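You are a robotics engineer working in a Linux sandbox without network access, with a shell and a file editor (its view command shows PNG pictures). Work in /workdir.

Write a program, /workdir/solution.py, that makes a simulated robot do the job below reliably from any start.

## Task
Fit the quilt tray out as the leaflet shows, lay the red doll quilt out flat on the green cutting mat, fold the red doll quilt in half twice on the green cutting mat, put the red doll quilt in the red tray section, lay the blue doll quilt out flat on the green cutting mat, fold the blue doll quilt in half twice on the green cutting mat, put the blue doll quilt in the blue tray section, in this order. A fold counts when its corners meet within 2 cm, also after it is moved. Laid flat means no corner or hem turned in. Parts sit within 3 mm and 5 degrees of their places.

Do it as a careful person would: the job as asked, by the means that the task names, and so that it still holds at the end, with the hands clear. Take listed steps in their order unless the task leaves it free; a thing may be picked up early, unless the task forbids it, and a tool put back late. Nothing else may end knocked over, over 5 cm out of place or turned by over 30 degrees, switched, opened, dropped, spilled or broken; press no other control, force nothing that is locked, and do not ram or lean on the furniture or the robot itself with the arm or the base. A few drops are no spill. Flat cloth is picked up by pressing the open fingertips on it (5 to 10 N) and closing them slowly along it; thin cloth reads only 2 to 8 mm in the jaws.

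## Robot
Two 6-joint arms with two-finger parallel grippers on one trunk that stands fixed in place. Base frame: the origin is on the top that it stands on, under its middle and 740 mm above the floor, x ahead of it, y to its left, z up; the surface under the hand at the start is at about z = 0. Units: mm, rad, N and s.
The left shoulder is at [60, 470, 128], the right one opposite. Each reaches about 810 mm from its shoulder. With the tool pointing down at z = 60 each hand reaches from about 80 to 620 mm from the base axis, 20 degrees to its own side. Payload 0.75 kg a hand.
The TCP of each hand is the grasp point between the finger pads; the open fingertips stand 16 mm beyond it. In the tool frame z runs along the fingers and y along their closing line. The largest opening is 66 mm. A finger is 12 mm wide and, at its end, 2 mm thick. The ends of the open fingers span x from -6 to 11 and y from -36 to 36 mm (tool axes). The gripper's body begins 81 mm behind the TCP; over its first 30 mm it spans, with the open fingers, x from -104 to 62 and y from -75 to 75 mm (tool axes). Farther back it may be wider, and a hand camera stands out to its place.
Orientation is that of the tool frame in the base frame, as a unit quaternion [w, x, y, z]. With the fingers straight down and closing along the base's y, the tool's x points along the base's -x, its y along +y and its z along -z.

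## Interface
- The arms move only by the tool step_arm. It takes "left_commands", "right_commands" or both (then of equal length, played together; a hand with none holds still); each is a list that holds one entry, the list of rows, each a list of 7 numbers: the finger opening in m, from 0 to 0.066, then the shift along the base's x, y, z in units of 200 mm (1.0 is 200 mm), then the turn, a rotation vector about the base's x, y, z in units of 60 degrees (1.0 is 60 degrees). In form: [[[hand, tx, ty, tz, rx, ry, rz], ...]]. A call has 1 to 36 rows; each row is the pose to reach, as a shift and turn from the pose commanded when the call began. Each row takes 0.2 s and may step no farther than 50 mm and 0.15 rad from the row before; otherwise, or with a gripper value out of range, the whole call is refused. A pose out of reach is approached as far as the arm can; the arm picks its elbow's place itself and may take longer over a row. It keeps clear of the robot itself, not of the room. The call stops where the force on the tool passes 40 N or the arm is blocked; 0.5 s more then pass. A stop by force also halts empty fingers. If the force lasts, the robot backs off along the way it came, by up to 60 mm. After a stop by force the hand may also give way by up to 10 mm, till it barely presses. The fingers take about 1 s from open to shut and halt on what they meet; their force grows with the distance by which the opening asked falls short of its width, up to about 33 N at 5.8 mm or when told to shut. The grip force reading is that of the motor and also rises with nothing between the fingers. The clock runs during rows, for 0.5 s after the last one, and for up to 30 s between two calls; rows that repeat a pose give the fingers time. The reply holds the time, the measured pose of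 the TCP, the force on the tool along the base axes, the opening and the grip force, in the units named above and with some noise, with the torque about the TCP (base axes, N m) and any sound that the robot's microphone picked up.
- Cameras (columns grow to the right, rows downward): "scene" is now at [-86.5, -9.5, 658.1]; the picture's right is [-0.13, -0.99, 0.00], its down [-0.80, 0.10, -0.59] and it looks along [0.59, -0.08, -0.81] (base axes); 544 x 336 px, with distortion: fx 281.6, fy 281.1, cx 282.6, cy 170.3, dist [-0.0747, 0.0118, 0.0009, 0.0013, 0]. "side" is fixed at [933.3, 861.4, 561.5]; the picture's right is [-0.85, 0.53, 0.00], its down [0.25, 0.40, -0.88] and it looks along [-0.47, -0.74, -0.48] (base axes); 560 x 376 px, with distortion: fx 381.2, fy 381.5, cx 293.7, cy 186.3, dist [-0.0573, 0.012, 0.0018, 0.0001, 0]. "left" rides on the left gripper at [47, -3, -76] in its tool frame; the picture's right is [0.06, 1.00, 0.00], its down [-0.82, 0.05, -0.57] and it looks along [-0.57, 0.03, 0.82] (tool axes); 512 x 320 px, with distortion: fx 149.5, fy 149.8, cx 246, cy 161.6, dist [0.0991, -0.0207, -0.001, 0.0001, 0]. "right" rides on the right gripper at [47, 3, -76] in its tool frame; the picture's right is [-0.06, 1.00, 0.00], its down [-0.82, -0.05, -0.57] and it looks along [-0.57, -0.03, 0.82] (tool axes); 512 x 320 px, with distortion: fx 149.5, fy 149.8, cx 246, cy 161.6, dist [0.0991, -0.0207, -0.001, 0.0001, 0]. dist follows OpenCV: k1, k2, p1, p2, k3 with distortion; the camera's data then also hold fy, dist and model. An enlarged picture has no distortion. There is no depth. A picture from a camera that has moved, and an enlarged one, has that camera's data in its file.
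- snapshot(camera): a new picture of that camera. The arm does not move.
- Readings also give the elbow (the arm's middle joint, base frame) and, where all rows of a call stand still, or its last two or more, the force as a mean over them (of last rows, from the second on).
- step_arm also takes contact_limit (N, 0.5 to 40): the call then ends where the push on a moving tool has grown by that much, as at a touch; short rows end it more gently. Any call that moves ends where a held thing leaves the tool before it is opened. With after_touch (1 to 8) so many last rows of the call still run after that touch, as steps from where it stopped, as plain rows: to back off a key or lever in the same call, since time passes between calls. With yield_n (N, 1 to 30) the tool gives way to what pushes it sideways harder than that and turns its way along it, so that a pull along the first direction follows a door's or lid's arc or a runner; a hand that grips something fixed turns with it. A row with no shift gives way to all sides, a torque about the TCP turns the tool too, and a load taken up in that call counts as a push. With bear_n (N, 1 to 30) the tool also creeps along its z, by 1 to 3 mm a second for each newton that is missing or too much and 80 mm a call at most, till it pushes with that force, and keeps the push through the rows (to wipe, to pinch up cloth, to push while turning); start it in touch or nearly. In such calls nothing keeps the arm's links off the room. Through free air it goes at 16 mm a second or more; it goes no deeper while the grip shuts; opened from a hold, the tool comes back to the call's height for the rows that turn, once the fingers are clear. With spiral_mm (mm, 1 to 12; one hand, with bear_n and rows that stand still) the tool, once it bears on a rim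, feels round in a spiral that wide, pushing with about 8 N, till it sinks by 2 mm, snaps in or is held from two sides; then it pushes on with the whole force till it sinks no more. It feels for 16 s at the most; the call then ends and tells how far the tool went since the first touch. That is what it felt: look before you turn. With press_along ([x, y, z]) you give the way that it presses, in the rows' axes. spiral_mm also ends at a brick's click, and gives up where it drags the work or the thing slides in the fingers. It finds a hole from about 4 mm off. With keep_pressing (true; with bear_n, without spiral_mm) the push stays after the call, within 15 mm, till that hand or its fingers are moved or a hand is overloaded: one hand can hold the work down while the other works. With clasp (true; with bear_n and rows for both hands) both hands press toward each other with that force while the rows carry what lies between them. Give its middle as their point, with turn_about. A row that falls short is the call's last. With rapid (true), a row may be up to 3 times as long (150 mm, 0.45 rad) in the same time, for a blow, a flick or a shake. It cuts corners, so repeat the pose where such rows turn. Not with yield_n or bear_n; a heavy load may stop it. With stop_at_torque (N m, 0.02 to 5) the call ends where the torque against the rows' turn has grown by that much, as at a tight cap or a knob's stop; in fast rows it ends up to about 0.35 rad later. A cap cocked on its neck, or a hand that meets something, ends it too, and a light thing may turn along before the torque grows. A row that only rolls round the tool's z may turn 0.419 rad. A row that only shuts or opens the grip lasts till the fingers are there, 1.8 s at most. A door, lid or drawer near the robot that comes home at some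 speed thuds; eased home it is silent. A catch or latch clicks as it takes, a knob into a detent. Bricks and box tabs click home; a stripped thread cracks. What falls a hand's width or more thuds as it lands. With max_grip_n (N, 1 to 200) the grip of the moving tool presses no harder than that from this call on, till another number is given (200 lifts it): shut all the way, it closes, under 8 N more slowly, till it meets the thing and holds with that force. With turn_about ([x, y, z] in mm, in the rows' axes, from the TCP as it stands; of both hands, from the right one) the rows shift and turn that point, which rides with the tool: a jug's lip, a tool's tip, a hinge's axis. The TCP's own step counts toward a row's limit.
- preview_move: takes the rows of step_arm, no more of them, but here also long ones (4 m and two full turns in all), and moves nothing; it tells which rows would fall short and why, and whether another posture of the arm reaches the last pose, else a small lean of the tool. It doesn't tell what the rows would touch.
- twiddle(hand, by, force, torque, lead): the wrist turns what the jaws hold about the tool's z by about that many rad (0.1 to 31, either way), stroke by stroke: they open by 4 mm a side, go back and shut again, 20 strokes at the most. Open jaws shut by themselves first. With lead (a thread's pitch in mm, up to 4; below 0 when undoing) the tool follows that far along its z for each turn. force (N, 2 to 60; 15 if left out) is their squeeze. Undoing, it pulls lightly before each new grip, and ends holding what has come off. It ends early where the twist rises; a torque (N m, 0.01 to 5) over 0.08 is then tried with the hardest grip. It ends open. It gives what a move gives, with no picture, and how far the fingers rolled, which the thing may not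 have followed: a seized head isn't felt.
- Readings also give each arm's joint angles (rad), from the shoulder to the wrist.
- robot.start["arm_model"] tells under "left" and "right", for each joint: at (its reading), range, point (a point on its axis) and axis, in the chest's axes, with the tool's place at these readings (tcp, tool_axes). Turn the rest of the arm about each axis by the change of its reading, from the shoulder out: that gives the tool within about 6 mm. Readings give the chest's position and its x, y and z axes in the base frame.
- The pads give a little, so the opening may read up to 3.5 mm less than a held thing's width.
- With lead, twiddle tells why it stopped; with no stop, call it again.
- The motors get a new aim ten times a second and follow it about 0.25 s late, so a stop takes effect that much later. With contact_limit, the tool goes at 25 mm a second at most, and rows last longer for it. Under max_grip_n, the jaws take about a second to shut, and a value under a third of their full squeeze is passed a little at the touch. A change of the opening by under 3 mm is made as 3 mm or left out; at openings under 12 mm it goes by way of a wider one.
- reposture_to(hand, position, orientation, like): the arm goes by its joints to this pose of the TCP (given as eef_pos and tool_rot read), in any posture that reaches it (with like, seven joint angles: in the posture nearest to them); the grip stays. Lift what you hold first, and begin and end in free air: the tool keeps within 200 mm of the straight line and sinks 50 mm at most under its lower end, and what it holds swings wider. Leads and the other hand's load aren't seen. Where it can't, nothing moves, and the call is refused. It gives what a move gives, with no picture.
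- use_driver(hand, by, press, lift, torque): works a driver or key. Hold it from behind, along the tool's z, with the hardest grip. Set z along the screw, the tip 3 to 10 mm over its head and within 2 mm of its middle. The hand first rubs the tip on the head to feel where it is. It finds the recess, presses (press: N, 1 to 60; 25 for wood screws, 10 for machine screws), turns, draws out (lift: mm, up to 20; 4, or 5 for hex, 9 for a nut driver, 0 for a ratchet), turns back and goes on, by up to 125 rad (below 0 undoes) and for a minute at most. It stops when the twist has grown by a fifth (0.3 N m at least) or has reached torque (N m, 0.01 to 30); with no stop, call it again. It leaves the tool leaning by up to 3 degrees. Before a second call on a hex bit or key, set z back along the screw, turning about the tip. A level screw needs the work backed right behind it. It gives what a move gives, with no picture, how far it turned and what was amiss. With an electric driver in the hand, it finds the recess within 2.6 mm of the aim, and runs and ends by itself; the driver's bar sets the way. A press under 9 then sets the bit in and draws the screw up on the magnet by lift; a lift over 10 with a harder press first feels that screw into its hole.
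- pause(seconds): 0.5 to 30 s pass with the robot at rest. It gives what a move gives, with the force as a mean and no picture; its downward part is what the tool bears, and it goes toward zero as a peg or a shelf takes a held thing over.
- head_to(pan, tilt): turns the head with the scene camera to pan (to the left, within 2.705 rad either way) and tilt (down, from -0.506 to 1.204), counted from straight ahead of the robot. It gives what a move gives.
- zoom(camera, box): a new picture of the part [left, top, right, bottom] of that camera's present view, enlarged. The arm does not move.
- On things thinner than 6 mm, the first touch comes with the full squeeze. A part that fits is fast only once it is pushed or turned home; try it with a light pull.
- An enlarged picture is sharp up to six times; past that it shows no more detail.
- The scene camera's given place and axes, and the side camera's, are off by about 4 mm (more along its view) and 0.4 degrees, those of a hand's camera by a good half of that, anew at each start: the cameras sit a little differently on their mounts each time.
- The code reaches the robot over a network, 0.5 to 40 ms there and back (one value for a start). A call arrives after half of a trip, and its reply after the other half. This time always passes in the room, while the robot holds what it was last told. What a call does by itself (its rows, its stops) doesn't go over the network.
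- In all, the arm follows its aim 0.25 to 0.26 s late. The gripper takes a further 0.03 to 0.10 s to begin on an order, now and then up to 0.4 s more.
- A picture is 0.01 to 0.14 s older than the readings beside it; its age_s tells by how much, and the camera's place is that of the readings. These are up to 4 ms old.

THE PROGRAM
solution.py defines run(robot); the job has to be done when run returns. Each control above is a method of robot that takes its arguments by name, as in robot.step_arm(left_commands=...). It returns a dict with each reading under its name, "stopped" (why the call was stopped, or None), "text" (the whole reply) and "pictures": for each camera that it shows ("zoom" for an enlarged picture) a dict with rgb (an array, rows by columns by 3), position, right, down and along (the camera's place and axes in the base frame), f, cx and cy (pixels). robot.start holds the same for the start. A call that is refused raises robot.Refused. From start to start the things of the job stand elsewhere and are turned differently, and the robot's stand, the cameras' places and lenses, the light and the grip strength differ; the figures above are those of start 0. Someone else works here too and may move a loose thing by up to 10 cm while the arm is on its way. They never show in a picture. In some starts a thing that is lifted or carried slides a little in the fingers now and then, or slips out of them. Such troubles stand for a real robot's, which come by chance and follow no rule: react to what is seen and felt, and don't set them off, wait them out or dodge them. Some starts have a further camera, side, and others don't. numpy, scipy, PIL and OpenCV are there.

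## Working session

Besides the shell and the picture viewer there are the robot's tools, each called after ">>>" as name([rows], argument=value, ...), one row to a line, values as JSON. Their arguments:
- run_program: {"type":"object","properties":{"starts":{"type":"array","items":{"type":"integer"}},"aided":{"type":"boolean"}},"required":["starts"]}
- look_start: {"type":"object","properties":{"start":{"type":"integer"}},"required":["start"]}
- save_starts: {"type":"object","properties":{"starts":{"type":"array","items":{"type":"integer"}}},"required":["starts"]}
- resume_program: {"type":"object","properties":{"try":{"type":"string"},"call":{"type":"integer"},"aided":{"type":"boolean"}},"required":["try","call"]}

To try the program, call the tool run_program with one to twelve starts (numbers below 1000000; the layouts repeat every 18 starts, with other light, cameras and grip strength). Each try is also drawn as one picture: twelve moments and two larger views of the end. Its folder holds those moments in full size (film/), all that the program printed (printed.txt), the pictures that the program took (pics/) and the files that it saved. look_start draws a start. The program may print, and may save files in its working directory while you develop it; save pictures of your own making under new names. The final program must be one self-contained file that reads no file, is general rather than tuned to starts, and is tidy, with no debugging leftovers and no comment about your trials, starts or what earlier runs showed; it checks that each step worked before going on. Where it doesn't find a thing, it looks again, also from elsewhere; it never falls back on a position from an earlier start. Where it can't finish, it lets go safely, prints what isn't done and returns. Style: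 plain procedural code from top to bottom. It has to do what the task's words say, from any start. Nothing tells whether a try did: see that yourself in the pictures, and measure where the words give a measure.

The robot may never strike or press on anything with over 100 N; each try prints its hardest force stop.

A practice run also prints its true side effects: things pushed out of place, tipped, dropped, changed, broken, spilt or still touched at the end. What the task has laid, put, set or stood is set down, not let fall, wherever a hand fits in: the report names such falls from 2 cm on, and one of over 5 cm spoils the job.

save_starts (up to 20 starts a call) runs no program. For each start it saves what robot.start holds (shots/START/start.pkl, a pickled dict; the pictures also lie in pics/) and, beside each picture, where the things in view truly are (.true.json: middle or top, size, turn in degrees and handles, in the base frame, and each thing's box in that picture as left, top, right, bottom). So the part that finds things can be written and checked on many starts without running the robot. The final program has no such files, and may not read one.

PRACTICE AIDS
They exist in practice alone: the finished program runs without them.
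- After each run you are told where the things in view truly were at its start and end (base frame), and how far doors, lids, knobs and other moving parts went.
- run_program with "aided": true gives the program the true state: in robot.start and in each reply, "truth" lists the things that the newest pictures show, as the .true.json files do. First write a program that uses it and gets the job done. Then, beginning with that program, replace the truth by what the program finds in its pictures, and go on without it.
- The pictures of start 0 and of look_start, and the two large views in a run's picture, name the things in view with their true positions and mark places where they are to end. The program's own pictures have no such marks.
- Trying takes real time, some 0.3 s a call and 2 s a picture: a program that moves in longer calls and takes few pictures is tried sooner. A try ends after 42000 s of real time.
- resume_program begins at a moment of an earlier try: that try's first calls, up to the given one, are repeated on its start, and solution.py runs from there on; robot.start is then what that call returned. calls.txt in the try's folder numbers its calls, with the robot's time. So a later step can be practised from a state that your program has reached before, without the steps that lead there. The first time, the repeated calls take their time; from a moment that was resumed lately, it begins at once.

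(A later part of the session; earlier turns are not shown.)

```bash
cd /workdir; cat src/70_fold.py src/90_main.py
```

```text
# ---------------------------------------------------------------- folding

# The way over of a half: share of the way, height as a share of it; for a page also the hands' turn and lean.
ARC = ((0.03, 0.09, 0.35, 0.6), (0.12, 0.22, 0.8, 0.95), (0.3, 0.35, 1.35, 1.1), (0.5, 0.39, 1.85, 1.0),
       (0.7, 0.33, 2.3, 0.8), (0.88, 0.19, 2.75, 0.62), (0.97, 0.08, 3.03, 0.54), (1, 0, np.pi, 0.5))
PAGE = {"bite": 28.0, "rise": 0.0, "press": 7.0, "inset": 24.0, "beyond": 3.0, "pull": 5.0}
END = {"bite": 25.0, "rise": 10.0, "press": 4.5, "inset": 60.0, "short": 28.0, "tilt": 0.35, "height": 27.0, "aside": 0.0, "release": "draw"}
STRIP_BEARING = 0.61


def axes_of(corners):
    """The ways from a quilt's near edge to its far one, and from its right edge to its left one."""
    near_right, far_right, far_left, near_left = corners
    away = unit(far_right + far_left - near_right - near_left)
    return away, turned(away, np.pi / 2)


def lay_over(ways):
    """Takes hands that hold cloth along ways, slowly at the end, and lets go; tells whether they kept hold."""
    stopped = len(holding(ways)) < len(ways) or move({hand: [*way[:-1], raised(way[-1], 9)] for hand, way in ways.items()}, step=20)
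    if not stopped:
        move({hand: way[-1] for hand, way in ways.items()}, step=4, rest=1)
    kept = not stopped and len(holding(ways)) == len(ways)
    let_go(list(ways), 28.0)
    return kept


def fold_like_page(corners):
    """Takes a flat quilt by its sides at the far corners and turns that half over toward the robot."""
    (away, leftward), ways = axes_of(corners), {}
    far, near = dict(zip(HANDS, corners[[2, 1]])), dict(zip(HANDS, corners[[3, 0]]))
    inward = {hand: -SIDE[hand] * leftward for hand in HANDS}
    grasps = {hand: (np.r_[far[hand] + PAGE["bite"] * inward[hand] - PAGE["inset"] * away, 0, bearing(away), 0, 0], inward[hand])
              for hand in HANDS}
    if not press_open(grasps, PAGE["bite"] + 12, PAGE["rise"], PAGE["press"]):
        return False
    close_on(grasps, PAGE["bite"] + 12, PAGE["rise"])
    for hand in HANDS:
        start, off = where(hand)[:3], state["landed"][hand][:2]
        end = at_height(near[hand] + (PAGE["bite"] - PAGE["pull"]) * inward[hand] + off
                        + (PAGE["inset"] - PAGE["beyond"] - 2 * off @ away) * away, 14.0)
        ways[hand] = [np.r_[start + share * (end - start) + height * np.linalg.norm(end - start) * UP,
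                            bearing(away) - SIDE[hand] * turn, lean * inward[hand]] for share, height, turn, lean in ARC]
    return lay_over(ways)

DRAPE = {"bite": 40.0, "inset": 22.0, "beyond": 42.0, "height": 8.0, "line": np.pi / 2, "middle": (-85, 20), "left": 7.0, "right": 7.0,
         "tilt": 0.0, "release": "draw"}


def lower_corners(colour, hem, away):
    """The left and right corner of a hem that lies on the mat about there, while the hands hold the quilt up."""
    camera = zoom("scene", square_around(hem + 40 * away, 190))
    mask = largest(quilt_mask(camera, colour) & ((table_cells() - hem) @ away < 75))
    if mask.sum() * CELL ** 2 < 6000:
        return None
    corners = turned(four_corners(turned(outline_of(camera, mask, LAYER), -bearing(away))), bearing(away))
    return dict(zip(HANDS, corners[[3, 0]]))


def open_along(grasps, opening):
    """Opens the fingers while the inner ones stay in their places."""
    commands = {}
    for hand, inward in grasps.items():
        openings = np.linspace(state["opening"][hand], opening, 8)
        closing = tool_axes(where(hand))[:, 1]
        closing = closing * np.sign(closing[:2] @ inward)
        rows = rows_along(hand, [where(hand) - np.r_[closing * (width - openings[0]) / 2, 0, 0, 0] for width in openings])
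        commands[hand + "_commands"] = [[[width / 1000, *row[1:]] for width, row in zip(openings[1:], rows)]]
        state["opening"][hand] = opening
    call("step_arm", **commands)


def release(grasps, how):
    if how == "draw":
        let_go(list(grasps), 26.0)
    if how == "drop":
        open_along(grasps, 36.0)
        move({hand: where(hand) - np.r_[60 * tool_axes(where(hand))[:, 2], 0, 0, 0] for hand in grasps}, step=15)
    if how == "iron":
        before = {hand: where(hand) for hand in grasps}
        open_along(grasps, 52.0)
        move({hand: raised(where(hand), 25) for hand in grasps}, step=12)
        state["opening"].update({hand: 26.0 for hand in grasps})
        move({hand: [raised(before[hand], z) - np.r_[11 * grasps[hand], 0, 0, 0, 0] for z in (25, 5)] for hand in grasps}, step=6, rest=1)
        hold_still(grasps, rows=4, bear_n=2.0, press_along=DOWN)
        open_along(grasps, 52.0)
        move({hand: raised(where(hand), 70) for hand in grasps}, step=15)


def fold_by_hem(colour, corners):
    """Hangs a flat quilt from its near hem, lays its lower half down away from the robot and the upper half back on it."""
    away, leftward = axes_of(corners)
    near, depth = dict(zip(HANDS, corners[[3, 0]])), side_lengths(corners)[::2].mean()
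    depth = SHORT_SIDE if depth < side_lengths(corners)[1::2].mean() else LONG_SIDE
    grasps = {hand: (np.r_[near[hand] + DRAPE["bite"] * away - SIDE[hand] * DRAPE["inset"] * leftward, 0,
                           bearing(-SIDE[hand] * leftward), 0, 0], away) for hand in HANDS}
    if not press_open(grasps, DRAPE["bite"] + 12, 0.0, 5.0):
        return False
    close_on(grasps, DRAPE["bite"] + 12, 0.0)
    inset = {hand: (where(hand)[:2] - near[hand]) @ leftward for hand in HANDS}
    width, drop, half = span(), depth - DRAPE["bite"] - 2, depth / 2 - DRAPE["bite"] - 2
    move({hand: raised(where(hand), 70) for hand in HANDS}, step=20)
    leftward = heading(DRAPE["line"])
    away = turned(leftward, -np.pi / 2)
    hem = state["mat"][:2] + DRAPE["middle"] - depth / 4 * away

    def station(x, z, tilt):
        return facing(hem + x * away + width / 2 * leftward, hem + x * away - width / 2 * leftward, z, tilt)

    carry([station(10, 200, 0), station(-7, drop + 25, -0.2)], rest=3)
    way = ((23, drop - 8, -0.3), (85, drop - 30, -0.3), (130, 0.68 * drop, -0.3), (depth / 2 + 18, half + 8, -0.2))
    carry([station(*place) for place in way], step=22)
    lower = lower_corners(colour, hem, away)
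    if lower is None or len(holding(HANDS)) < 2:
        let_go(HANDS)
        return False
    leftward = unit(lower["left"] - lower["right"])
    away = turned(leftward, -np.pi / 2)
    ends = [lower[hand] + (inset[hand] - DRAPE[hand]) * leftward + DRAPE["beyond"] * away for hand in HANDS]
    way = ((1.0, 0.95, 0), (0.55, 0.8, 0.2), (0.22, 0.55, 0.3), (0.07, 0.3, 0.15 + 0.8 * DRAPE["tilt"]))
    carry([facing(*(ends + share * half * away), height * half, tilt) for share, height, tilt in way], step=15)
    for _ in range(2):
        carry([facing(*ends, DRAPE["height"], DRAPE["tilt"])], step=5, rest=1)
    release({hand: away * (-1 if DRAPE["release"] == "drop" else 1) for hand in HANDS}, DRAPE["release"])
    state["let go at"] = hem + depth * away
    return True


def tilted(point, away, tilt, reach=WRIST_REACH):
    """The left hand's pose that closes along a way and tilts along it; it leans aside as its reach needs."""
    for aside in np.arange(0, 0.9, 0.03):
        pose = np.r_[point, bearing(away) - np.pi / 2, tilt * away + aside * turned(away, -np.pi / 2)]
        if wrist_distance("left", pose) < reach:
            break
    return pose


def fold_by_end(colour, corners):
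    """Scoops up the far end of the once folded quilt and lays it on the near end."""
    away, leftward = axes_of(corners)
    tip = corners[2] - END["inset"] * leftward - END["bite"] * away
    scoop = tilted(at_height(tip, 0), away, -0.45)
    grasps = {"left": (scoop + np.r_[0, 0, 0, 0, 0.45 * away], -away)}
    if not press_open(grasps, END["bite"] + 15, END["rise"], END["press"]):
        return False
    close_on(grasps, END["bite"] + 15, END["rise"])
    start = where("left")[:3]
    inset = (corners[2] - start[:2]) @ leftward - END["aside"]

    def arc(corner):
        end = at_height(corner - inset * leftward + END["short"] * away, END["height"])
        return [tilted(start + share * (end - start) + height * np.linalg.norm(end - start) * UP, away,
                       np.interp(share, (0, 0.3, 1), (-0.45, 0, END["tilt"]))) for share, height, _, _ in ARC]

    move({"left": arc(corners[3])[:4]}, step=20)
    lower = lower_corners(colour, corners[[0, 3]].mean(0), away)
    if lower is None or not holding(["left"]):
        let_go(["left"])
        return False
    way = arc(lower["left"])
    move({"left": [*way[4:-1], raised(way[-1], 9)]}, step=20)
    for _ in range(2):
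        move({"left": way[-1]}, step=4, rest=1)
    release({"left": -away}, END["release"])
    return True


def slide(points, yaw, height, middle, goal, turn):
    """Presses hands on a quilt at points and slides it over the mat: its middle to a goal, turning on the way."""
    def poses(share, heights):
        return {hand: reaching(hand, at_height(middle + share * (goal - middle) + turned(point - middle, share * turn),
                                               heights[hand]), yaw + share * turn, reach=578)
                for hand, point in points.items()}

    state["opening"].update({hand: 80.0 / len(points) - 20 * (len(points) == 1) for hand in points})
    if press_on(poses(0, {hand: height for hand in points}), 4.0):
        stations = [poses(share, {hand: where(hand)[2] for hand in points}) for share in np.linspace(0, 1, 9)[1:]]
        move({hand: [poses[hand] for poses in stations] for hand in points}, step=12, rest=1, bear_n=4.0, press_along=DOWN)
        move({hand: raised(where(hand), 50) for hand in points}, step=15)


def turn_strip(corners):
    """Turns the once folded quilt so that the left hand reaches both its ends well."""
    away, leftward = axes_of(corners)
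    points = {"left": corners[3] - 55 * leftward + 42 * away, "right": corners[0] + 55 * leftward + 65 * away}
    slide(points, bearing(leftward), 8.0, corners.mean(0), state["mat"][:2] + [-22, 46], STRIP_BEARING - bearing(leftward))


def folded_corners(colour, layers, away=0.0):
    """The corners of a neatly folded quilt's outline, or None; from the first to the second is about that bearing."""
    outline = quilt_outline(colour, 8 + 4 * layers)
    if outline is None:
        return None
    corners = turned(four_corners(turned(outline, -away)), away)
    depth, width = side_lengths(corners).reshape(2, 2).mean(0)
    least, most = (SHORT_SIDE - 12, LONG_SIDE + 24) if layers == 2 else (125, 178)
    neat = 118 < min(depth, width) < 168 and least < max(depth, width) < most and roughness(outline, corners) < 18
    return corners if neat else None


# ---------------------------------------------------------------- putting a quilt away

SECTION = {"red": -102.0, "blue": 102.0}
SHOVEL = {"lean": 1.03, "depth": 40.0, "held down at": 86.0, "shut lean": 0.85}
# The way in over the tray's left wall: distance from the tray's middle line, height and lean.
WAY_IN = ((137, 240, 0.5), (124, 178, 0.5), (92, 150, 0.55), (58, 118, 0.6), (27, 82, 0.6), (0, 50, 0.58),
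          (-24, 30, 0.55), (-38, 22, 0.52))


def turn_to_right_hand(corners):
    """Slides the twice folded quilt so that its open end faces right, with room there for the right hand."""
    away, middle = axes_of(corners)[0], corners.mean(0)
    slide({"left": middle}, bearing(-away), 22.0, middle, state["mat"][:2] + [-70, 100], np.pi / 2 - bearing(away))


def shovelling(tip, inward, opening, lean):
    """The pose whose lower fingertip is at a point, with the hand leaning along its closing line."""
    return np.r_[tip + opening / 2 * np.r_[inward * np.cos(lean), np.sin(lean)], bearing(inward) - np.pi / 2, inward * lean]


def shovel(edge, inward):
    """Slides the right hand's lower finger under an edge that is held down, and shuts the fingers on it."""
    state["opening"]["right"] = WIDE_OPEN
    start = shovelling(at_height(edge - 14 * inward, -4), inward, WIDE_OPEN, SHOVEL["lean"])
    press_on({"right": start}, 1.5, check=False)
    tip = at_height(edge + SHOVEL["depth"] * inward, where("right")[2] - start[2] - 4)
    goal = shovelling(tip, inward, WIDE_OPEN, SHOVEL["lean"])
    for _ in range(3):
        short = (goal - where("right"))[:2] @ inward
        if short > 3:
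            move({"right": where("right") + np.r_[short * inward, 0, 0, 0, 0]}, step=4, rest=1)
    lag, openings = where("right") - goal, np.r_[np.linspace(WIDE_OPEN, 0, 12), 0]
    shut_along({"right": [lag + shovelling(tip + (WIDE_OPEN - opening) / 11 * UP, inward, opening,
                                           np.interp(opening, (0, WIDE_OPEN), (SHOVEL["shut lean"], SHOVEL["lean"])))
                          for opening in openings]}, openings)


def clamp_open_end(corners):
    """Holds the folded quilt down with the left hand and takes all its layers with the right one."""
    away, _ = axes_of(corners)
    edge = corners[[0, 3]].mean(0)
    state["opening"]["left"] = 40.0
    if not press_on({"left": np.r_[edge + SHOVEL["held down at"] * away, 24, bearing(-away), -0.35 * away]}, 4.0):
        return False
    shovel(edge, away)
    move({"left": raised(where("left"), 60)}, step=15)
    park(["left"])
    return bool(holding(["right"]))


def section_view(colour):
    park()
    return zoom("scene", square_around(placed(state["tray"], [SECTION[colour], 0, 0]), 150, 25.0))


def put_away(colour, corners):
    """Lifts a folded quilt by its open end and draws it into its section."""
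    away, leftward = axes_of(corners)
    if clamp_open_end(corners):
        now = where("right")
        along = SECTION[colour] - (now[:2] - corners.mean(0)) @ leftward
        move({"right": [np.r_[now[:2] + ahead * away, z, now[3], lean * away]
                        for ahead, z, lean in ((5, 40, 0.8), (20, 100, 0.6), (30, 160, 0.5), (10, 240, 0.5))]}, step=20)
    for _ in range(4):
        if not holding(["right"]):
            let_go(["right"], WIDE_OPEN)
            return False
        find_tray()
        tray = state["tray"]
        way = [np.r_[placed(tray, [along, across, z]), yaw_of(tray), lean * tray[:2, 1]] for across, z, lean in WAY_IN]
        if miss("right", way[0]) < 12:
            break
        move({"right": way[0]}, step=20, rest=3)
    move({"right": way[1:]}, step=14, rest=1)
    let_go(["right"], 30.0)
    return True


# ---------------------------------------------------------------- the job

def fold_and_stow(colour):
    """Lays a quilt out flat, folds it twice and puts it away; tells whether every step came out well."""
    if not fold_like_page(lay_flat(colour)) or (corners := folded_corners(colour, 2)) is None:
        return False
    turn_strip(corners)
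    if (corners := folded_corners(colour, 2, STRIP_BEARING)) is None or not fold_by_end(corners):
        return False
    if (corners := folded_corners(colour, 4, STRIP_BEARING)) is None:
        return False
    turn_to_right_hand(corners)
    if (corners := folded_corners(colour, 4, np.pi / 2)) is None:
        return False
    section_view(colour)
    if not put_away(colour, corners):
        return False
    section_view(colour)
    return True


def do_job():
    calibrate()
    fit_out_tray()
    note_backdrop()
    state["tried"] = {"red": [], "blue": []}
    for colour in ("red", "blue"):
        if not any(fold_and_stow(colour) for _ in range(4)):
            raise Unfinished(f"the {colour} quilt could not be folded and put away")
```

```bash
cd /workdir; cat src/40_fit.py
```

```text
# ---------------------------------------------------------------- fitting out the tray

TRAY = tray_shape()
# width: between the fingers; tips: the fingertips' height on the part; lip: the height of the edges that enter first;
# entry: how high over its seat it is lined up; rim: how high it rests if it misses; tilt: its tilt as it enters.
DIVIDER = {"name": "divider", "shape": divider_shape(), "width": 12, "tips": 20, "lip": 0, "entry": 58, "rim": 44,
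           "tilt": 0.065, "yaw step": 0.04}
CEDAR = {"name": "cedar block", "shape": block_shape("cedar"), "width": 32, "tips": 9, "lip": GROOVE, "entry": 32,
         "rim": 12, "tilt": 0.24, "yaw step": 0.13}
LAVENDER = {**CEDAR, "name": "lavender block", "shape": block_shape("lavender")}
FITTER = "right"
CARRY_HEIGHT = 84.0
GOOD_FIT = 0.5


def yaw_of(frame):
    return bearing(frame[:, 0])


def tool_frame(hand):
    return frame_of(*true_tool(hand))


def facing_out(frame):
    """Of a part's two like ways round, the one that suits the wrist."""
    ahead = heading(outward(FITTER, frame[:3, 3]) + 0.3) @ frame[:2, 0] > 0
    return frame if ahead else twisted(frame, np.r_[0, 0, 0, np.pi * UP])


def seat_of(notch):
    """Where the divider (notch None) or the block on a notch (its offset along the divider) belongs."""
    if notch is None:
        return twisted(state["tray"], np.r_[FLOOR * UP, np.pi / 2 * UP])
    return twisted(state["divider"], np.r_[notch, 0, NOTCH - GROOVE, 0, 0, 0])


def fixed_things():
    return [(shape, state[name]) for name, shape in (("tray", TRAY), ("divider", DIVIDER["shape"])) if name in state]


def note_tray(frame):
    """Records where the tray is; a divider that is in it goes along."""
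    if "divider" in state:
        state["divider"] = frame @ np.linalg.inv(state["tray"]) @ state["divider"]
    state["tray"] = frame


def tray_in_scene(near, reach):
    """A scene picture of the tray and the tray's frame in it, or None."""
    camera = zoom("scene", extent(TRAY, near, 25))
    frame, share = fit_edges([camera], TRAY, near, [5, 5, 1, 0.003, 0.003, 0.03])
    if share < 0.65:
        wide = snapshot("scene")
        _, frame = search(wide, TRAY, near[:3, 3], reach, yaw_of(near) + np.linspace(-0.6, 0.6, 25), cell=5)
        camera = zoom("scene", extent(TRAY, frame, 25))
        _, frame = search(camera, TRAY, frame[:3, 3], 24, yaw_of(frame) + np.linspace(-0.06, 0.06, 7), cell=2)
        frame, share = fit_edges([camera], TRAY, frame, [5, 5, 1, 0.003, 0.003, 0.03])
    return (camera, frame) if share > GOOD_FIT else None


def find_tray():
    near = state.get("tray", upright(at_height(state["mat"], 0), 0))
    for reach in (150 if "tray" in state else 480, 600):
        found = tray_in_scene(near, reach)
        if found:
            note_tray(state.setdefault("scene to hand", np.eye(4)) @ found[1])
            return
        park()
    raise Unfinished("the tray was not found")


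def best_part(camera, part, middle, reach, yaws):
    """The nearest sound match of a part that isn't fitted yet, or None."""
    top = part["shape"]["boxes"][:, 2].max()
    tops = [placed(seat_of(notch), top * UP) for notch in (-60, 0, 60) if "divider" in state]
    taken = [on_plane(camera["position"], np.array([point - camera["position"]]), middle[2] + top)[0] for point in tops]

    def allowed(places):
        free = np.ones(places.shape[:2], bool)
        for place in taken:
            free &= np.linalg.norm(places[..., :2] - place[:2], axis=-1) > 25
        return free

    for _ in range(2):
        score, frame = search(camera, part["shape"], middle, reach, yaws, allowed=allowed)
        if score < 0.1:
            break
        frame, share = fit_edges([camera], part["shape"], frame, [3, 3, 4, 0.01, 0.01, 0.08], fixed_things(), 3.0)
        if share > GOOD_FIT:
            return facing_out(frame)
        taken.append(frame[:3, 3])
    return None


def find_part(part):
    """Looks for a part between the mat and the tray, then all over, then with the hand's camera."""
    between = at_height((state["mat"][:2] + state["tray"][:2, 3]) / 2, HOLDER_TOP)
    yaws = np.arange(0, np.pi, part["yaw step"])
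    for reach in (200, 330):
        frame = best_part(zoom("scene", square_around(between, reach)), part, between, reach, yaws)
        if frame is not None:
            return frame
        park()
    for shift in ((-110, 0, 0), (90, 0, 0), (-110, -170, 0), (90, -170, 0)):
        spot = between + shift
        move({FITTER: reaching(FITTER, spot + (-40, 0, 150), 0.0)}, rest=1)
        frame = best_part(snapshot(FITTER), part, spot, 140, yaws)
        if frame is not None:
            return frame
    raise Unfinished(f"the {part['name']} was not found")


def grasp_pose(part, frame):
    tip = frame[:3, 3] + part["tips"] * UP
    yaw = outward(FITTER, tip) + wrap(yaw_of(frame) - outward(FITTER, tip))
    return reaching(FITTER, tip, yaw, level=True, reach=585)


def holds(part):
    return part["width"] - 4.5 < gap(FITTER) < part["width"] + 2.5


def travel(goal, height):
    """Takes the fitting hand to a pose by way of a safe height."""
    now = where(FITTER)
    return move({FITTER: [raised(now, max(height - now[2], 0)), raised(goal, max(height - goal[2], 0)), goal]}, rest=1)


def take(part, frame):
    """Picks a part up; gives its frame in the tool's, or None where that failed."""
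    shape, state["opening"][FITTER] = part["shape"], part["width"] + 18
    over = shape["boxes"][:, 2].max() - part["tips"] + 14
    travel(raised(grasp_pose(part, frame), over), CARRY_HEIGHT + 15)
    frame, share = fit_edges([zoom(FITTER, extent(shape, frame, 25))], shape, frame,
                             [4, 4, 1.5, 0.01, 0.01, 0.08], fixed_things(), 5.0)
    if share < 0.35:
        return None
    goal = grasp_pose(part, frame)
    settle({FITTER: raised(goal, over - 6)}, within=1.2, tries=2)
    if move({FITTER: goal}, step=6, rest=1):
        return None
    grip([FITTER], 0.0, rows=2)
    if not holds(part):
        grip([FITTER], part["width"] + 18)
        return None
    held = np.linalg.inv(tool_frame(FITTER)) @ frame
    pitch = np.arctan2(held[2, 0], -held[0, 0])
    return frame_of(held[:3, 3] * [1, 0, 1], spin([0, pitch, 0]) @ FINGERS_DOWN)


def carrying(held, frame):
    """The hand's pose that puts the held part at a frame."""
    tool = frame @ np.linalg.inv(held)
    return pose_of(FITTER, tool[:3, 3], tool[:3, :3])


def watch_tray(others):
    """Pictures of the tray by the hand's camera and the scene camera, brought to agree on it; or None."""
    found = tray_in_scene(state["tray"], 150)
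    if found is None:
        return None
    note_tray(state["scene to hand"] @ found[1])
    close = snapshot(FITTER)
    frame, share = fit_edges([close], TRAY, state["tray"], [2, 2, 1.5, 0.004, 0.004, 0.006], others, 3.0)
    if share > GOOD_FIT:
        note_tray(frame)
        state["scene to hand"] = frame @ np.linalg.inv(found[1])
    scene = zoom("scene", extent(DIVIDER["shape"], seat_of(None), 30) + [[0, 0, 0], [0, 0, 40]] * 4)
    return [close, shifted(scene, twist_between(np.eye(4), state["scene to hand"]), np.zeros(3))]


def refit_divider(cameras, others):
    frame, share = fit_edges(cameras, DIVIDER["shape"], state["divider"], [1.5, 1.5, 1, 0.02, 0.005, 0.01],
                             [(TRAY, state["tray"]), *others], 2.5)
    if share > 0.35:
        state["divider"] = frame


def part_in_hand(part, held, cameras):
    """Measures how a part sits in the fingers; None where it isn't seen there."""
    tool, best = tool_frame(FITTER), (0.35, None)
    guesses = [np.zeros(6)] + [np.r_[u, 0, z, 0, pitch, 0] for pitch in (0, -0.1, 0.1, -0.22, 0.22)
                               for z in (0, -5, -10) for u in (0, -6, 6)][1:]
    for guess in guesses:
        frame, share = fit_edges(cameras, part["shape"], twisted(tool @ held, guess),
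                                 [4, 1.2, 4, 0.01, 0.08, 0.01], fixed_things())
        if share > best[0]:
            best = (share, np.linalg.inv(tool) @ frame)
        if share > 0.55:
            break
    return best[1]


def entering(part, notch, held, along, aside, height, tilt):
    """The hand's pose that holds a part over its seat, with its right end lower by a share of its tilt."""
    seat = seat_of(notch)
    rightward = -np.sign(seat[1, 0])
    lip = frame_of([along * rightward, aside, height + part["lip"]], spin([0, tilt * part["tilt"] * rightward, 0]))
    return carrying(held, seat @ lip @ frame_of(-part["lip"] * UP, np.eye(3)))


def line_up(part, notch, held, aside):
    """Brings the held part exactly over its seat; gives its frame in the tool's, or None if it is lost."""
    for round_number in range(5):
        goal = entering(part, notch, held, -3, aside, part["entry"], 1)
        if miss(FITTER, goal) > 15:
            short = np.r_[-40 * state["tray"][:3, 0] * (notch is None), 0, 0, 0]
            travel(raised(goal + short, 6), CARRY_HEIGHT + part["tips"])
        if not holds(part):
            return None
        in_hand = [(part["shape"], tool_frame(FITTER) @ held)]
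        cameras = watch_tray(in_hand + fixed_things()[1:])
        if cameras is None:
            continue
        cameras[0] = zoom(FITTER, square_around(where(FITTER), 45, where(FITTER)[2]))
        measured = part_in_hand(part, held, cameras)
        held = held if measured is None else measured
        if notch is not None:
            refit_divider(cameras, [(part["shape"], tool_frame(FITTER) @ held)])
        goal = entering(part, notch, held, -3, aside, part["entry"], 1)
        if round_number and miss(FITTER, goal) < 1.0:
            break
        if miss(FITTER, goal) < 50:
            settle({FITTER: goal}, within=0.6)
    return held if holds(part) else None


def push_home(part, notch, held, aside):
    """Dips one end of the held part into its seat, slides it against the side, levels it and lowers it.

    Tells whether it got down to the seat.
    """
    rim, seated = part["rim"], entering(part, notch, held, 0, aside, 0, 0)[2]
    way = [entering(part, notch, held, along, aside, height, tilt)
           for along, height, tilt in ((-3, rim, 1), (3.5, rim - 1, 1), (3.5, rim - 8, 0), (1, rim - 9, 0))]
    if not move({FITTER: way}, step=1.5, contact_limit=18):
        for _ in range(3):
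            move({FITTER: raised(where(FITTER), seated - 2 - where(FITTER)[2])}, step=2.5, contact_limit=7)
            if where(FITTER)[2] < seated + 3 and holds(part):
                hold_still([FITTER], rows=3, bear_n=8)
                return True
    move({FITTER: raised(where(FITTER), seated + part["entry"] - where(FITTER)[2])}, step=4, rest=1)
    return False


def set_down(part, held):
    """Stands the held part on the mat, where it can be taken afresh; gives its frame."""
    frame = upright(at_height(state["mat"][:2] + [-40, -95], 0), yaw_of(tool_frame(FITTER) @ held))
    goal = carrying(held, frame)
    travel(raised(goal, 18), CARRY_HEIGHT + part["tips"])
    move({FITTER: raised(goal, -2)}, step=3, contact_limit=6)
    hold_still([FITTER], rows=8, bear_n=8, press_along=DOWN)
    let_go_of(part)
    return frame


def let_go_of(part):
    grip([FITTER], part["width"] + 22)
    now = where(FITTER)
    move({FITTER: raised(now, max(CARRY_HEIGHT + 20 - now[2], 0))}, step=15, rest=1)


def part_at_seat(part, notch):
    """The frame of a part that is at or near its seat, or None; and whether it sits right."""
    cameras = watch_tray(fixed_things()[1:])
    if cameras is None:
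        return None, False
    cameras[0] = zoom(FITTER, extent(part["shape"], seat_of(notch), 25))
    if notch is not None:
        refit_divider(cameras, [(part["shape"], seat_of(notch))])
    seat = seat_of(notch)
    fits = [fit_edges(cameras, part["shape"], twisted(seat, np.r_[along, 0, lift, 0, pitch, 0]),
                      [3, 3, 3, 0.05, 0.05, 0.05], fixed_things(), 3.0)
            for along, lift, pitch in ((0, 0, 0), (0, 5, 0), (0, 10, 0), (4, 6, -0.28), (-4, 6, 0.28))]
    frame, share = max(fits, key=lambda fit: fit[1])
    off = twist_between(seat, frame)
    sits = np.linalg.norm(off[:2]) < 3.5 and off[2] < 2.7 and np.linalg.norm(off[3:]) < 0.075
    return (frame, sits) if share > (0.22 if sits else 0.33) else (None, False)


def insert(part, notch, held):
    """Brings the held part into its seat, else sets it down; gives its frame where it was set down."""
    for aside in (0, 1.5, -1.5, 0):
        held = line_up(part, notch, held, aside)
        if held is None or push_home(part, notch, held, aside) or not holds(part):
            return None
    return set_down(part, held)


def fit_part(part, notch):
    frame = None
    for _ in range(6):
        held = take(part, find_part(part) if frame is None else frame)
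        if held is None:
            frame = None
            park()
            continue
        frame = insert(part, notch, held)
        if frame is None:
            let_go_of(part)
            frame, sits = part_at_seat(part, notch)
            if sits:
                state.setdefault("divider", frame_of(at_height(frame[:3, 3], seat_of(None)[2, 3]), frame[:3, :3]))
                return
    raise Unfinished(f"the {part['name']} could not be fitted")


def fit_out_tray():
    find_tray()
    for part, notch in ((DIVIDER, None), (CEDAR, 60.0), (CEDAR, -60.0), (LAVENDER, 0.0)):
        fit_part(part, notch)
    park()
```

```bash
cd /workdir; cat build.sh; cat exp/dev.py; cat exp/devc.py; cat exp/j2.py; cat mock.py; cat tmp/t1.py; cat tmp/t2.py
```

```text
#!/bin/bash
# build.sh expN  -> dev build ; build.sh expN r -> resume build ; build.sh -> final build
cd /workdir
if [ -z "$1" ]; then cat src/*.py > solution.py; elif [ -z "$2" ]; then cat src/*.py exp/dev.py exp/devc.py exp/$1.py > solution.py; else cat src/*.py exp/dev.py exp/resume_state.py exp/devc.py exp/$1.py > solution.py; fi
python3 -c "import ast;ast.parse(open('solution.py').read())" && wc -l solution.py

# ---- dev hooks
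import time, pickle
np.set_printoptions(precision=1,suppress=True,linewidth=200)
LOG=[]; CAMS=[]
def log(*a):
    with open('log.txt','a') as f: print('[%d %.0fs]'%(len(LOG),state['readings']['t']),*a,file=f)
def fmt(p): return '(%.1f %.1f %.1f | %.1f %.1f %.1f)'%(*p[:3],*np.degrees(p[3:]))
_call=call
def call(name,**kw):
    t=time.time(); r=_call(name,**kw)
    LOG.append(dict(name=name,kw=kw,wall=time.time()-t,r={k:v for k,v in r.items() if k!='pictures'}))
    return r
_move=move
def move(ways,**kw):
    r=_move(ways,**kw)
    for h,w in ways.items():
        g=np.atleast_2d(w)[-1]; log('  move',h,fmt(g),'err',fmt(where(h)-g),'F',state['readings'][h+'_wrist_force'],'gap',gap(h),(r or '')[:90])
    return r
_hold=hold_still
def hold_still(hands,rows=1,**kw):
    r=_hold(hands,rows,**kw)
    for h in hands: log('  hold',h,kw,fmt(where(h)),'F',state['readings'][h+'_wrist_force'],'gap',gap(h),state['readings'][h+'_gripper_force'],(r or '')[:90])
    return r
def _keep(name,c):
    CAMS.append(dict(n=len(LOG),name=name,cam={k:v for k,v in c.items() if k!='rgb'},tools={h:true_tool(h) for h in HANDS},gap={h:gap(h) for h in HANDS},mat=state.get('mat'),truth=state['readings'].get('truth'),tag=state.get('tag')))
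    log('  pic',len(CAMS)-1,name)
    return c
_snap,_zoom=snapshot,zoom
def snapshot(name): return _keep(name,_snap(name))
def zoom(name,points): return _keep(name,_zoom(name,points))
_corr=corrected
def corrected(name,camera): return camera if name=='side' else _corr(name,camera)
def side(points):
    if 'side' in state['robot'].start['pictures']:
        state['mounts']['side']=(state['robot'].start['pictures']['side'],None,None)
        v=state['mounts']['side'][0]; px=project(v,points); lo=np.clip(px.min(0),0,[500,330]); hi=np.clip(px.max(0),lo+40,[560,376])
        return _keep('side',call('zoom',camera='side',box=[int(x) for x in (*lo,*hi)])['pictures']['zoom'])
def truth(name): return [t for t in state['readings'].get('truth',[]) if t['name']==name]
def dump():
    pickle.dump(dict(log=LOG,cams=CAMS,state={k:v for k,v in state.items() if k not in('robot','readings','mounts')}),open('log.pkl','wb'))
def variant(n): return int(round(state['robot'].start['pictures']['scene']['f']*10))%n
def guarded(fn):
    def run(robot):
        import traceback
        w=time.time(); begin(robot)
        try: fn()
        except Exception: log(traceback.format_exc()); print(traceback.format_exc()[-300:])
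        dump(); print('wall %.0f sim %.0f'%(time.time()-w,state['readings']['t']))
    return run
def ffmt(f): return 'None' if f is None else '[%.1f %.1f %.1f | yaw %.1f tilt %.1f %.1f]'%(*f[:3,3],np.degrees(yaw_of(f)),*np.degrees(f[2,:2]))
_settle=settle
def settle(goals,**kw):
    n=len(LOG); _settle(goals,**kw)
    for h,g in goals.items(): log('  settle',h,len(LOG)-n,'calls',fmt(g),'err',fmt(where(h)-g))
_fit=fit_edges
def fit_edges(cams,shape,frame,*a,**kw):
    f,q=_fit(cams,shape,frame,*a,**kw); log('    fit r%.0f'%shape['radius'],len(cams),'q %.2f'%q,ffmt(f),'moved',fmt(twist_between(frame,f))); return f,q
def traced(name):
    fn=globals()[name]
    def g(*a,**kw):
        log(name,'...',*[x['name'] if isinstance(x,dict) and 'name' in x else x for x in a if isinstance(x,(str,float,int)) or (isinstance(x,dict) and 'name' in x)])
        r=fn(*a,**kw)
        log(name,'->',*[(ffmt(x) if getattr(x,'shape',0)==(4,4) else str(x)[:200] if not isinstance(x,(dict,list)) else type(x).__name__) for x in (r if isinstance(r,tuple) else (r,))]); return r
    globals()[name]=g
for _n in ('find_part','take','line_up','push_home','part_at_seat','fit_part'): traced(_n)
def start_number():
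    p=state['robot'].start['pictures']
    return {(281.6, 149.5): 0, (288.4, 149.5): 1, (272.3, 149.5): 2, (240.3, 149.5): 3, (292.6, 149.5): 4, (297.2, 149.5): 5, (305.5, 149.5): 6, (259.3, 149.5): 7, (284.0, 149.5): 8, (282.7, 149.5): 9, (308.4, 149.5): 10, (276.9, 149.5): 11, (253.9, 149.5): 12, (288.3, 149.5): 13, (265.3, 149.5): 14, (262.9, 149.5): 15, (299.9, 149.5): 16, (242.8, 149.5): 17}.get((round(p['scene']['f'],2),round(p['left']['f'],2)),-1)

# ---- cloth dev hooks
NAMES={'red':'red doll quilt','blue':'blue doll quilt'}
def true_quilt(colour):
    q=truth(NAMES[colour]); m=truth('green cutting mat')
    if m: state['true mat']=np.array(m[0]['top'][:2],float)
    if not q or 'true mat' not in state: return None,None
    q=q[0]; C=np.array(q['own_corners'],float); C[:,:2]=turned(C[:,:2]-state['true mat'],state['mat'][2])+state['mat'][:2]
    return C,q
def tell(colour,tag):
    C,q=true_quilt(colour)
    if C is None: log('TRUE',colour,tag,'none'); return
    if q['lies_open']<0.42 and np.ptp(C[:,:2],axis=0).max()<70:
        o=np.argsort(C[:,2]); d=C[o,:2]-C[o[0],:2]
        log('TRUE',colour,tag,'pack at',C[o[0],:2].round(),'order',o,'d',d[1:].round().astype(int).tolist(),'z',C[o,2],'top',q['top_z'],'SPREAD %.0f'%max(np.linalg.norm(a-b) for a in d for b in d))
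    else: log('TRUE',colour,tag,C.round().astype(int).tolist(),'open',q['lies_open'],'top',q['top_z'])
_qo=quilt_outline
def quilt_outline(colour,*a,**kw):
    state['colour']=colour; state['tag']=colour+' '+state.get('phase',''); o=_qo(colour,*a,**kw); tell(colour,state.get('phase',''))
    CAMS[-1]['outline']=o; CAMS[-1]['C']=true_quilt(colour)[0]
    if o is not None: F=four_corners(o); log('SEEN',F.round().astype(int).tolist(),side_lengths(F).round(),'rough %.0f'%roughness(o,F))
    return o
_pinch=close_on
def close_on(grasps,*a,**kw):
    for c in CAMS[::-1]:
        if 'outline' in c: c['grasps']=[g[0] for g in grasps.values()]; break
    r=_pinch(grasps,*a,**kw); log('PINCH',{h:(fmt(g[0]),gap(h)) for h,g in grasps.items()}); return r
def peek(colour,tag,around=None,half=200,pics=False):
    state['tag']=tag; p=state['mat']+[0,20,0] if around is None else around
    zoom('scene',square_around(p,half)); tell(colour,tag); C,q=true_quilt(colour)
    if pics and q: side(square_around(np.array(q['centre']),120,q['centre'][2]))
    return C
def phase(name):
    fn=globals()[name]
    def g(*a,**kw):
        log('>>',name); r=fn(*a,**kw); state['phase']=name; return r
    globals()[name]=g
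for _n in ('lay_by_hem','lay_by_corner','turn_strip'): phase(_n)

_sv=section_view
def section_view(colour):
    state['tag']=colour+' section '+state.get('phase',''); c=_sv(colour); tell(colour,'section'); CAMS[-1]['tray']=state['tray']; CAMS[-1]['C']=true_quilt(colour)[0]; return c
_fc=folded_corners
def folded_corners(colour,layers,*a):
    r=_fc(colour,layers,*a); CAMS[-1]['corners']=r; log('FOLDED',colour,layers,r is not None); CAMS[-1]['accepted']=r is not None; return r
_lf=lay_flat
def lay_flat(colour):
    r=_lf(colour); log('FLAT',colour); CAMS[-1]['corners']=r; CAMS[-1]['accepted']=True; return r
_pa=put_away
def put_away(colour,c):
    r=_pa(colour,c); dump(); return r

def stage(tag,hands=HANDS,pics=False):
    colour=state['colour']; mid=np.mean([where(h) for h in hands],0)
    C=peek(colour,tag,mid,190)
    if C is None: return
    out=[]
    for h in hands:
        tip,axes=true_tool(h); k=np.argsort(np.linalg.norm(C-tip,axis=1))[:2 if len(hands)>1 else 4]; out.append((h[0],tip.round().astype(int).tolist(),[(int(j),((C[j]-tip)@axes).round().astype(int).tolist()) for j in k],gap(h)))
    log('STAGE',tag,out); CAMS[-1]['C']=C; CAMS[-1]['stage']=tag
    if pics or state.get('pics'): side(square_around(mid,130,20))
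def doing(name,short,params):
    fn=globals()[name]
    def g(*a,**kw):
        log('>>',name,params); state['doing']=short; state.setdefault('used',[]).append((len(CAMS),short,dict(params))); r=fn(*a,**kw); state['doing']=None; state['phase']=name; log('<<',name,r); return r
    globals()[name]=g
doing('fold_by_hem','f1',DRAPE); doing('fold_by_end','f2',END); doing('put_away','pa',SHOVEL); phase('turn_to_right_hand')
_sa=shut_along
def shut_along(ways,o):
    if state.get('doing') and o[0]>60: stage(state['doing']+'in',list(ways))
    _sa(ways,o)
    if state.get('doing'): stage(state['doing']+'shut',list(ways))
_lg=let_go
def let_go(hands,*a):
    if state.get('doing'): stage(state['doing']+'end',list(hands))
    _lg(hands,*a)

_rl=release
def release(grasps,*a):
    stage(state['doing']+'end',list(grasps)); d=state['doing']; state['doing']=None; _rl(grasps,*a); state['doing']=d
_lc=lower_corners
def lower_corners(colour,hem,away):
    state['tag']=state['doing']+'mid'; r=_lc(colour,hem,away); CAMS[-1].update(C=true_quilt(colour)[0],stage=state['tag'],lower=r); tell(colour,'mid'); log('LOWER',r)
    if state.get('pics'): side(square_around(hem+70*away,160,40))
    return r
V1=[dict(bite=40.,beyond=40.,tilt=0.4,height=14.,release='draw'),dict(bite=26.,beyond=26.,tilt=0.4,height=14.,release='draw'),
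    dict(bite=40.,beyond=38.,tilt=0.,height=9.,release='iron'),dict(bite=40.,beyond=36.,tilt=0.7,height=20.,release='drop')]
V2=[dict(bite=40.,short=42.,tilt=0.35,inset=60.,release='draw'),dict(bite=32.,short=32.,tilt=0.35,inset=60.,release='draw'),
    dict(bite=40.,short=42.,tilt=0.7,inset=48.,release='drop')]
def main():
    calibrate(); find_tray(); note_backdrop(); state['tried']={'red':[],'blue':[]}; state['pics']=True
    v=variant(12); k=0
    while state['readings']['t']<560:
        c=lay_flat('red'); DRAPE.update(V1[(v+k)%4]); DRAPE.update(dict(zip(HANDS,((7.,7.),(12.,3.))[(v//4+k//2)%2]))); END.update(V2[(v+k)%3]); k+=1
        if not fold_by_hem('red',c) or (c:=folded_corners('red',2)) is None: continue
        side(square_around(state['mat']+[-90,0,0],170,10))
        turn_strip(c)
        if (c:=folded_corners('red',2,STRIP_BEARING)) is None or not fold_by_end('red',c): continue
        folded_corners('red',4,STRIP_BEARING); side(square_around(np.r_[c[3],0]+[40,20,0],120,10)); dump()
run=guarded(main)
# mock.py: ideal robot for dry runs of motion code. usage: from mock import *; then call src functions
from lib import *
import lib
class Mock:
    class Refused(Exception): pass
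    def __init__(s):
        s.r={'t':0.}; s.trace=[]
        for h in HANDS: s.set(h,PARK[h][:3]-TCP_TO_TIP*FINGERS_DOWN[:,2],FINGERS_DOWN); s.r[h+'_finger_gap']=66.
    def set(s,h,p,R):
        x,y,z,w=Rotation.from_matrix(R).as_quat(); s.r[h+'_eef_pos']=list(p); s.r[h+'_tool_rot']=[w,x,y,z]
    def step_arm(s,**kw):
        for h in HANDS:
            rows=kw.get(h+'_commands')
            if not rows: continue
            rows=np.array(rows[0]); assert 1<=len(rows)<=36
            d=np.diff(np.vstack([np.zeros(6),rows[:,1:]]),axis=0); assert np.linalg.norm(d[:,:3],axis=1).max()*200<=50,'step'; assert np.linalg.norm(d[:,3:],axis=1).max()*np.pi/3<=0.16,'turn'; assert 0<=rows[:,0].min() and rows[:,0].max()<=0.066
            w,x,y,z=s.r[h+'_tool_rot']; R=Rotation.from_quat([x,y,z,w]).as_matrix(); p=np.array(s.r[h+'_eef_pos'])
            for row in rows: s.trace.append((h,p+row[1:4]*200,spin(row[4:]*np.pi/3)@R))
            s.set(h,*s.trace[-1][1:]); s.r[h+'_finger_gap']=max(rows[-1,0]*1000,6); n=len(rows)
        s.r['t']+=n*0.2+0.5
        return {**s.r,'stopped':None,'text':''}
def setup(my=0.):
    lib.JOINT_PLAY[:]=0; m=Mock(); state.clear()
    state.update(robot=m,readings=dict(m.r),opening={h:66. for h in HANDS},slack={h:np.zeros(6) for h in HANDS},offsets={h:np.zeros(18) for h in HANDS},fingers={h:np.zeros(3) for h in HANDS},mat=np.array([380.,my,0]))
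    lib.quilt_has_moved=lambda:False
    return m
import sys; sys.path.insert(0,'/workdir')
from mock import *
exec(open('exp/j2.py').read().split('def main')[0])
lib.lower_corners=lambda c,hem,away:{h:hem+SIDE[h]*w*turned(away,np.pi/2) for h in HANDS}
for my in (0,-50):
  for v in V1:
    m=setup(my); w=149; DRAPE.update(v); r=fold_by_hem('red',np.array([[215,-130],[490,-130],[490,168],[215,168.]])+[0,my]); print(r,m.r['t'],where('left'),where('right'))
  for v in V2:
    m=setup(my); w=70; END.update(v); c=turned(np.array([[-149,-70],[149,-70],[149,70],[-149,70.]]),STRIP_BEARING)+[358,46+my]; r=fold_by_end('red',c); print(r,m.r['t'],where('left'),max(np.linalg.norm(p-200*R[:,2]-SHOULDER[h]) for h,p,R in m.trace))
import sys; sys.path.insert(0,'/workdir')
from lib import *
import summ,an9
I=summ.I; E1=[];E2=[]
for run in sorted(glob.glob('runs/055*')):
    D=loadrun(run)
    for a in an9.rows([run]):
        S=a['st']
        if 'fold_by_hem' not in S: continue
        flat=camof(D['cams'][a['k']]); F=a['seenflat']; aw,lw=axes_of(F); lo=S['f1mid']['lower']; l2=unit(lo['left']-lo['right']); a2=turned(l2,-np.pi/2); cam=camof(D['cams'][S['fold_by_hem']['k']]); C=S['fold_by_hem']['C']; s=a['id']
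        for h,t,b in (('left',3,2),('right',0,1)):
            pat=pattern_at(flat,F[t],np.array([aw,-SIDE[h]*lw]),LAYER); p=corner_by_pattern(cam,pat,lo[h],np.array([a2,-SIDE[h]*l2]),2*LAYER); L=lambda d:np.array([d[:2]@a2,d[:2]@l2])
            s+=' | true(%s) q%.2f '%(I(L(C[t]-C[b])),state['match'])
            if p is not None: e=L(p-lo[h])-L(C[t]-C[b]); s+='err(%s)'%I(e); E1.append(np.r_[SIDE[h],e])
        if 'fold_by_end' in S:
            cam=camof(D['cams'][S['fold_by_end']['k']]); C=S['fold_by_end']['C']; a3,l3=axes_of(S['turn_strip']['corners']); lo=S['f2mid']['lower']['left']; L=lambda d:np.array([d[:2]@a3,d[:2]@l3])
            pat=pattern_at(flat,F[2],np.array([-lw,-aw]),LAYER); p=corner_by_pattern(cam,pat,lo,np.array([a3,-l3]),4*LAYER)
            s+=' || true(%s) z%d q%.2f '%(I(L(C[2]-C[1])),C[2,2],state['match'])
            if p is not None: e=L(p-lo)-L(C[2]-C[1]); s+='err(%s)'%I(e); E2.append(e)
        print(s)
E1=np.array(E1); mad=lambda e:(np.median(e,0),1.48*np.median(abs(e-np.median(e,0)),0))
print(mad(E1[E1[:,0]>0,1:]),mad(E1[E1[:,0]<0,1:]),mad(np.array(E2)))
```

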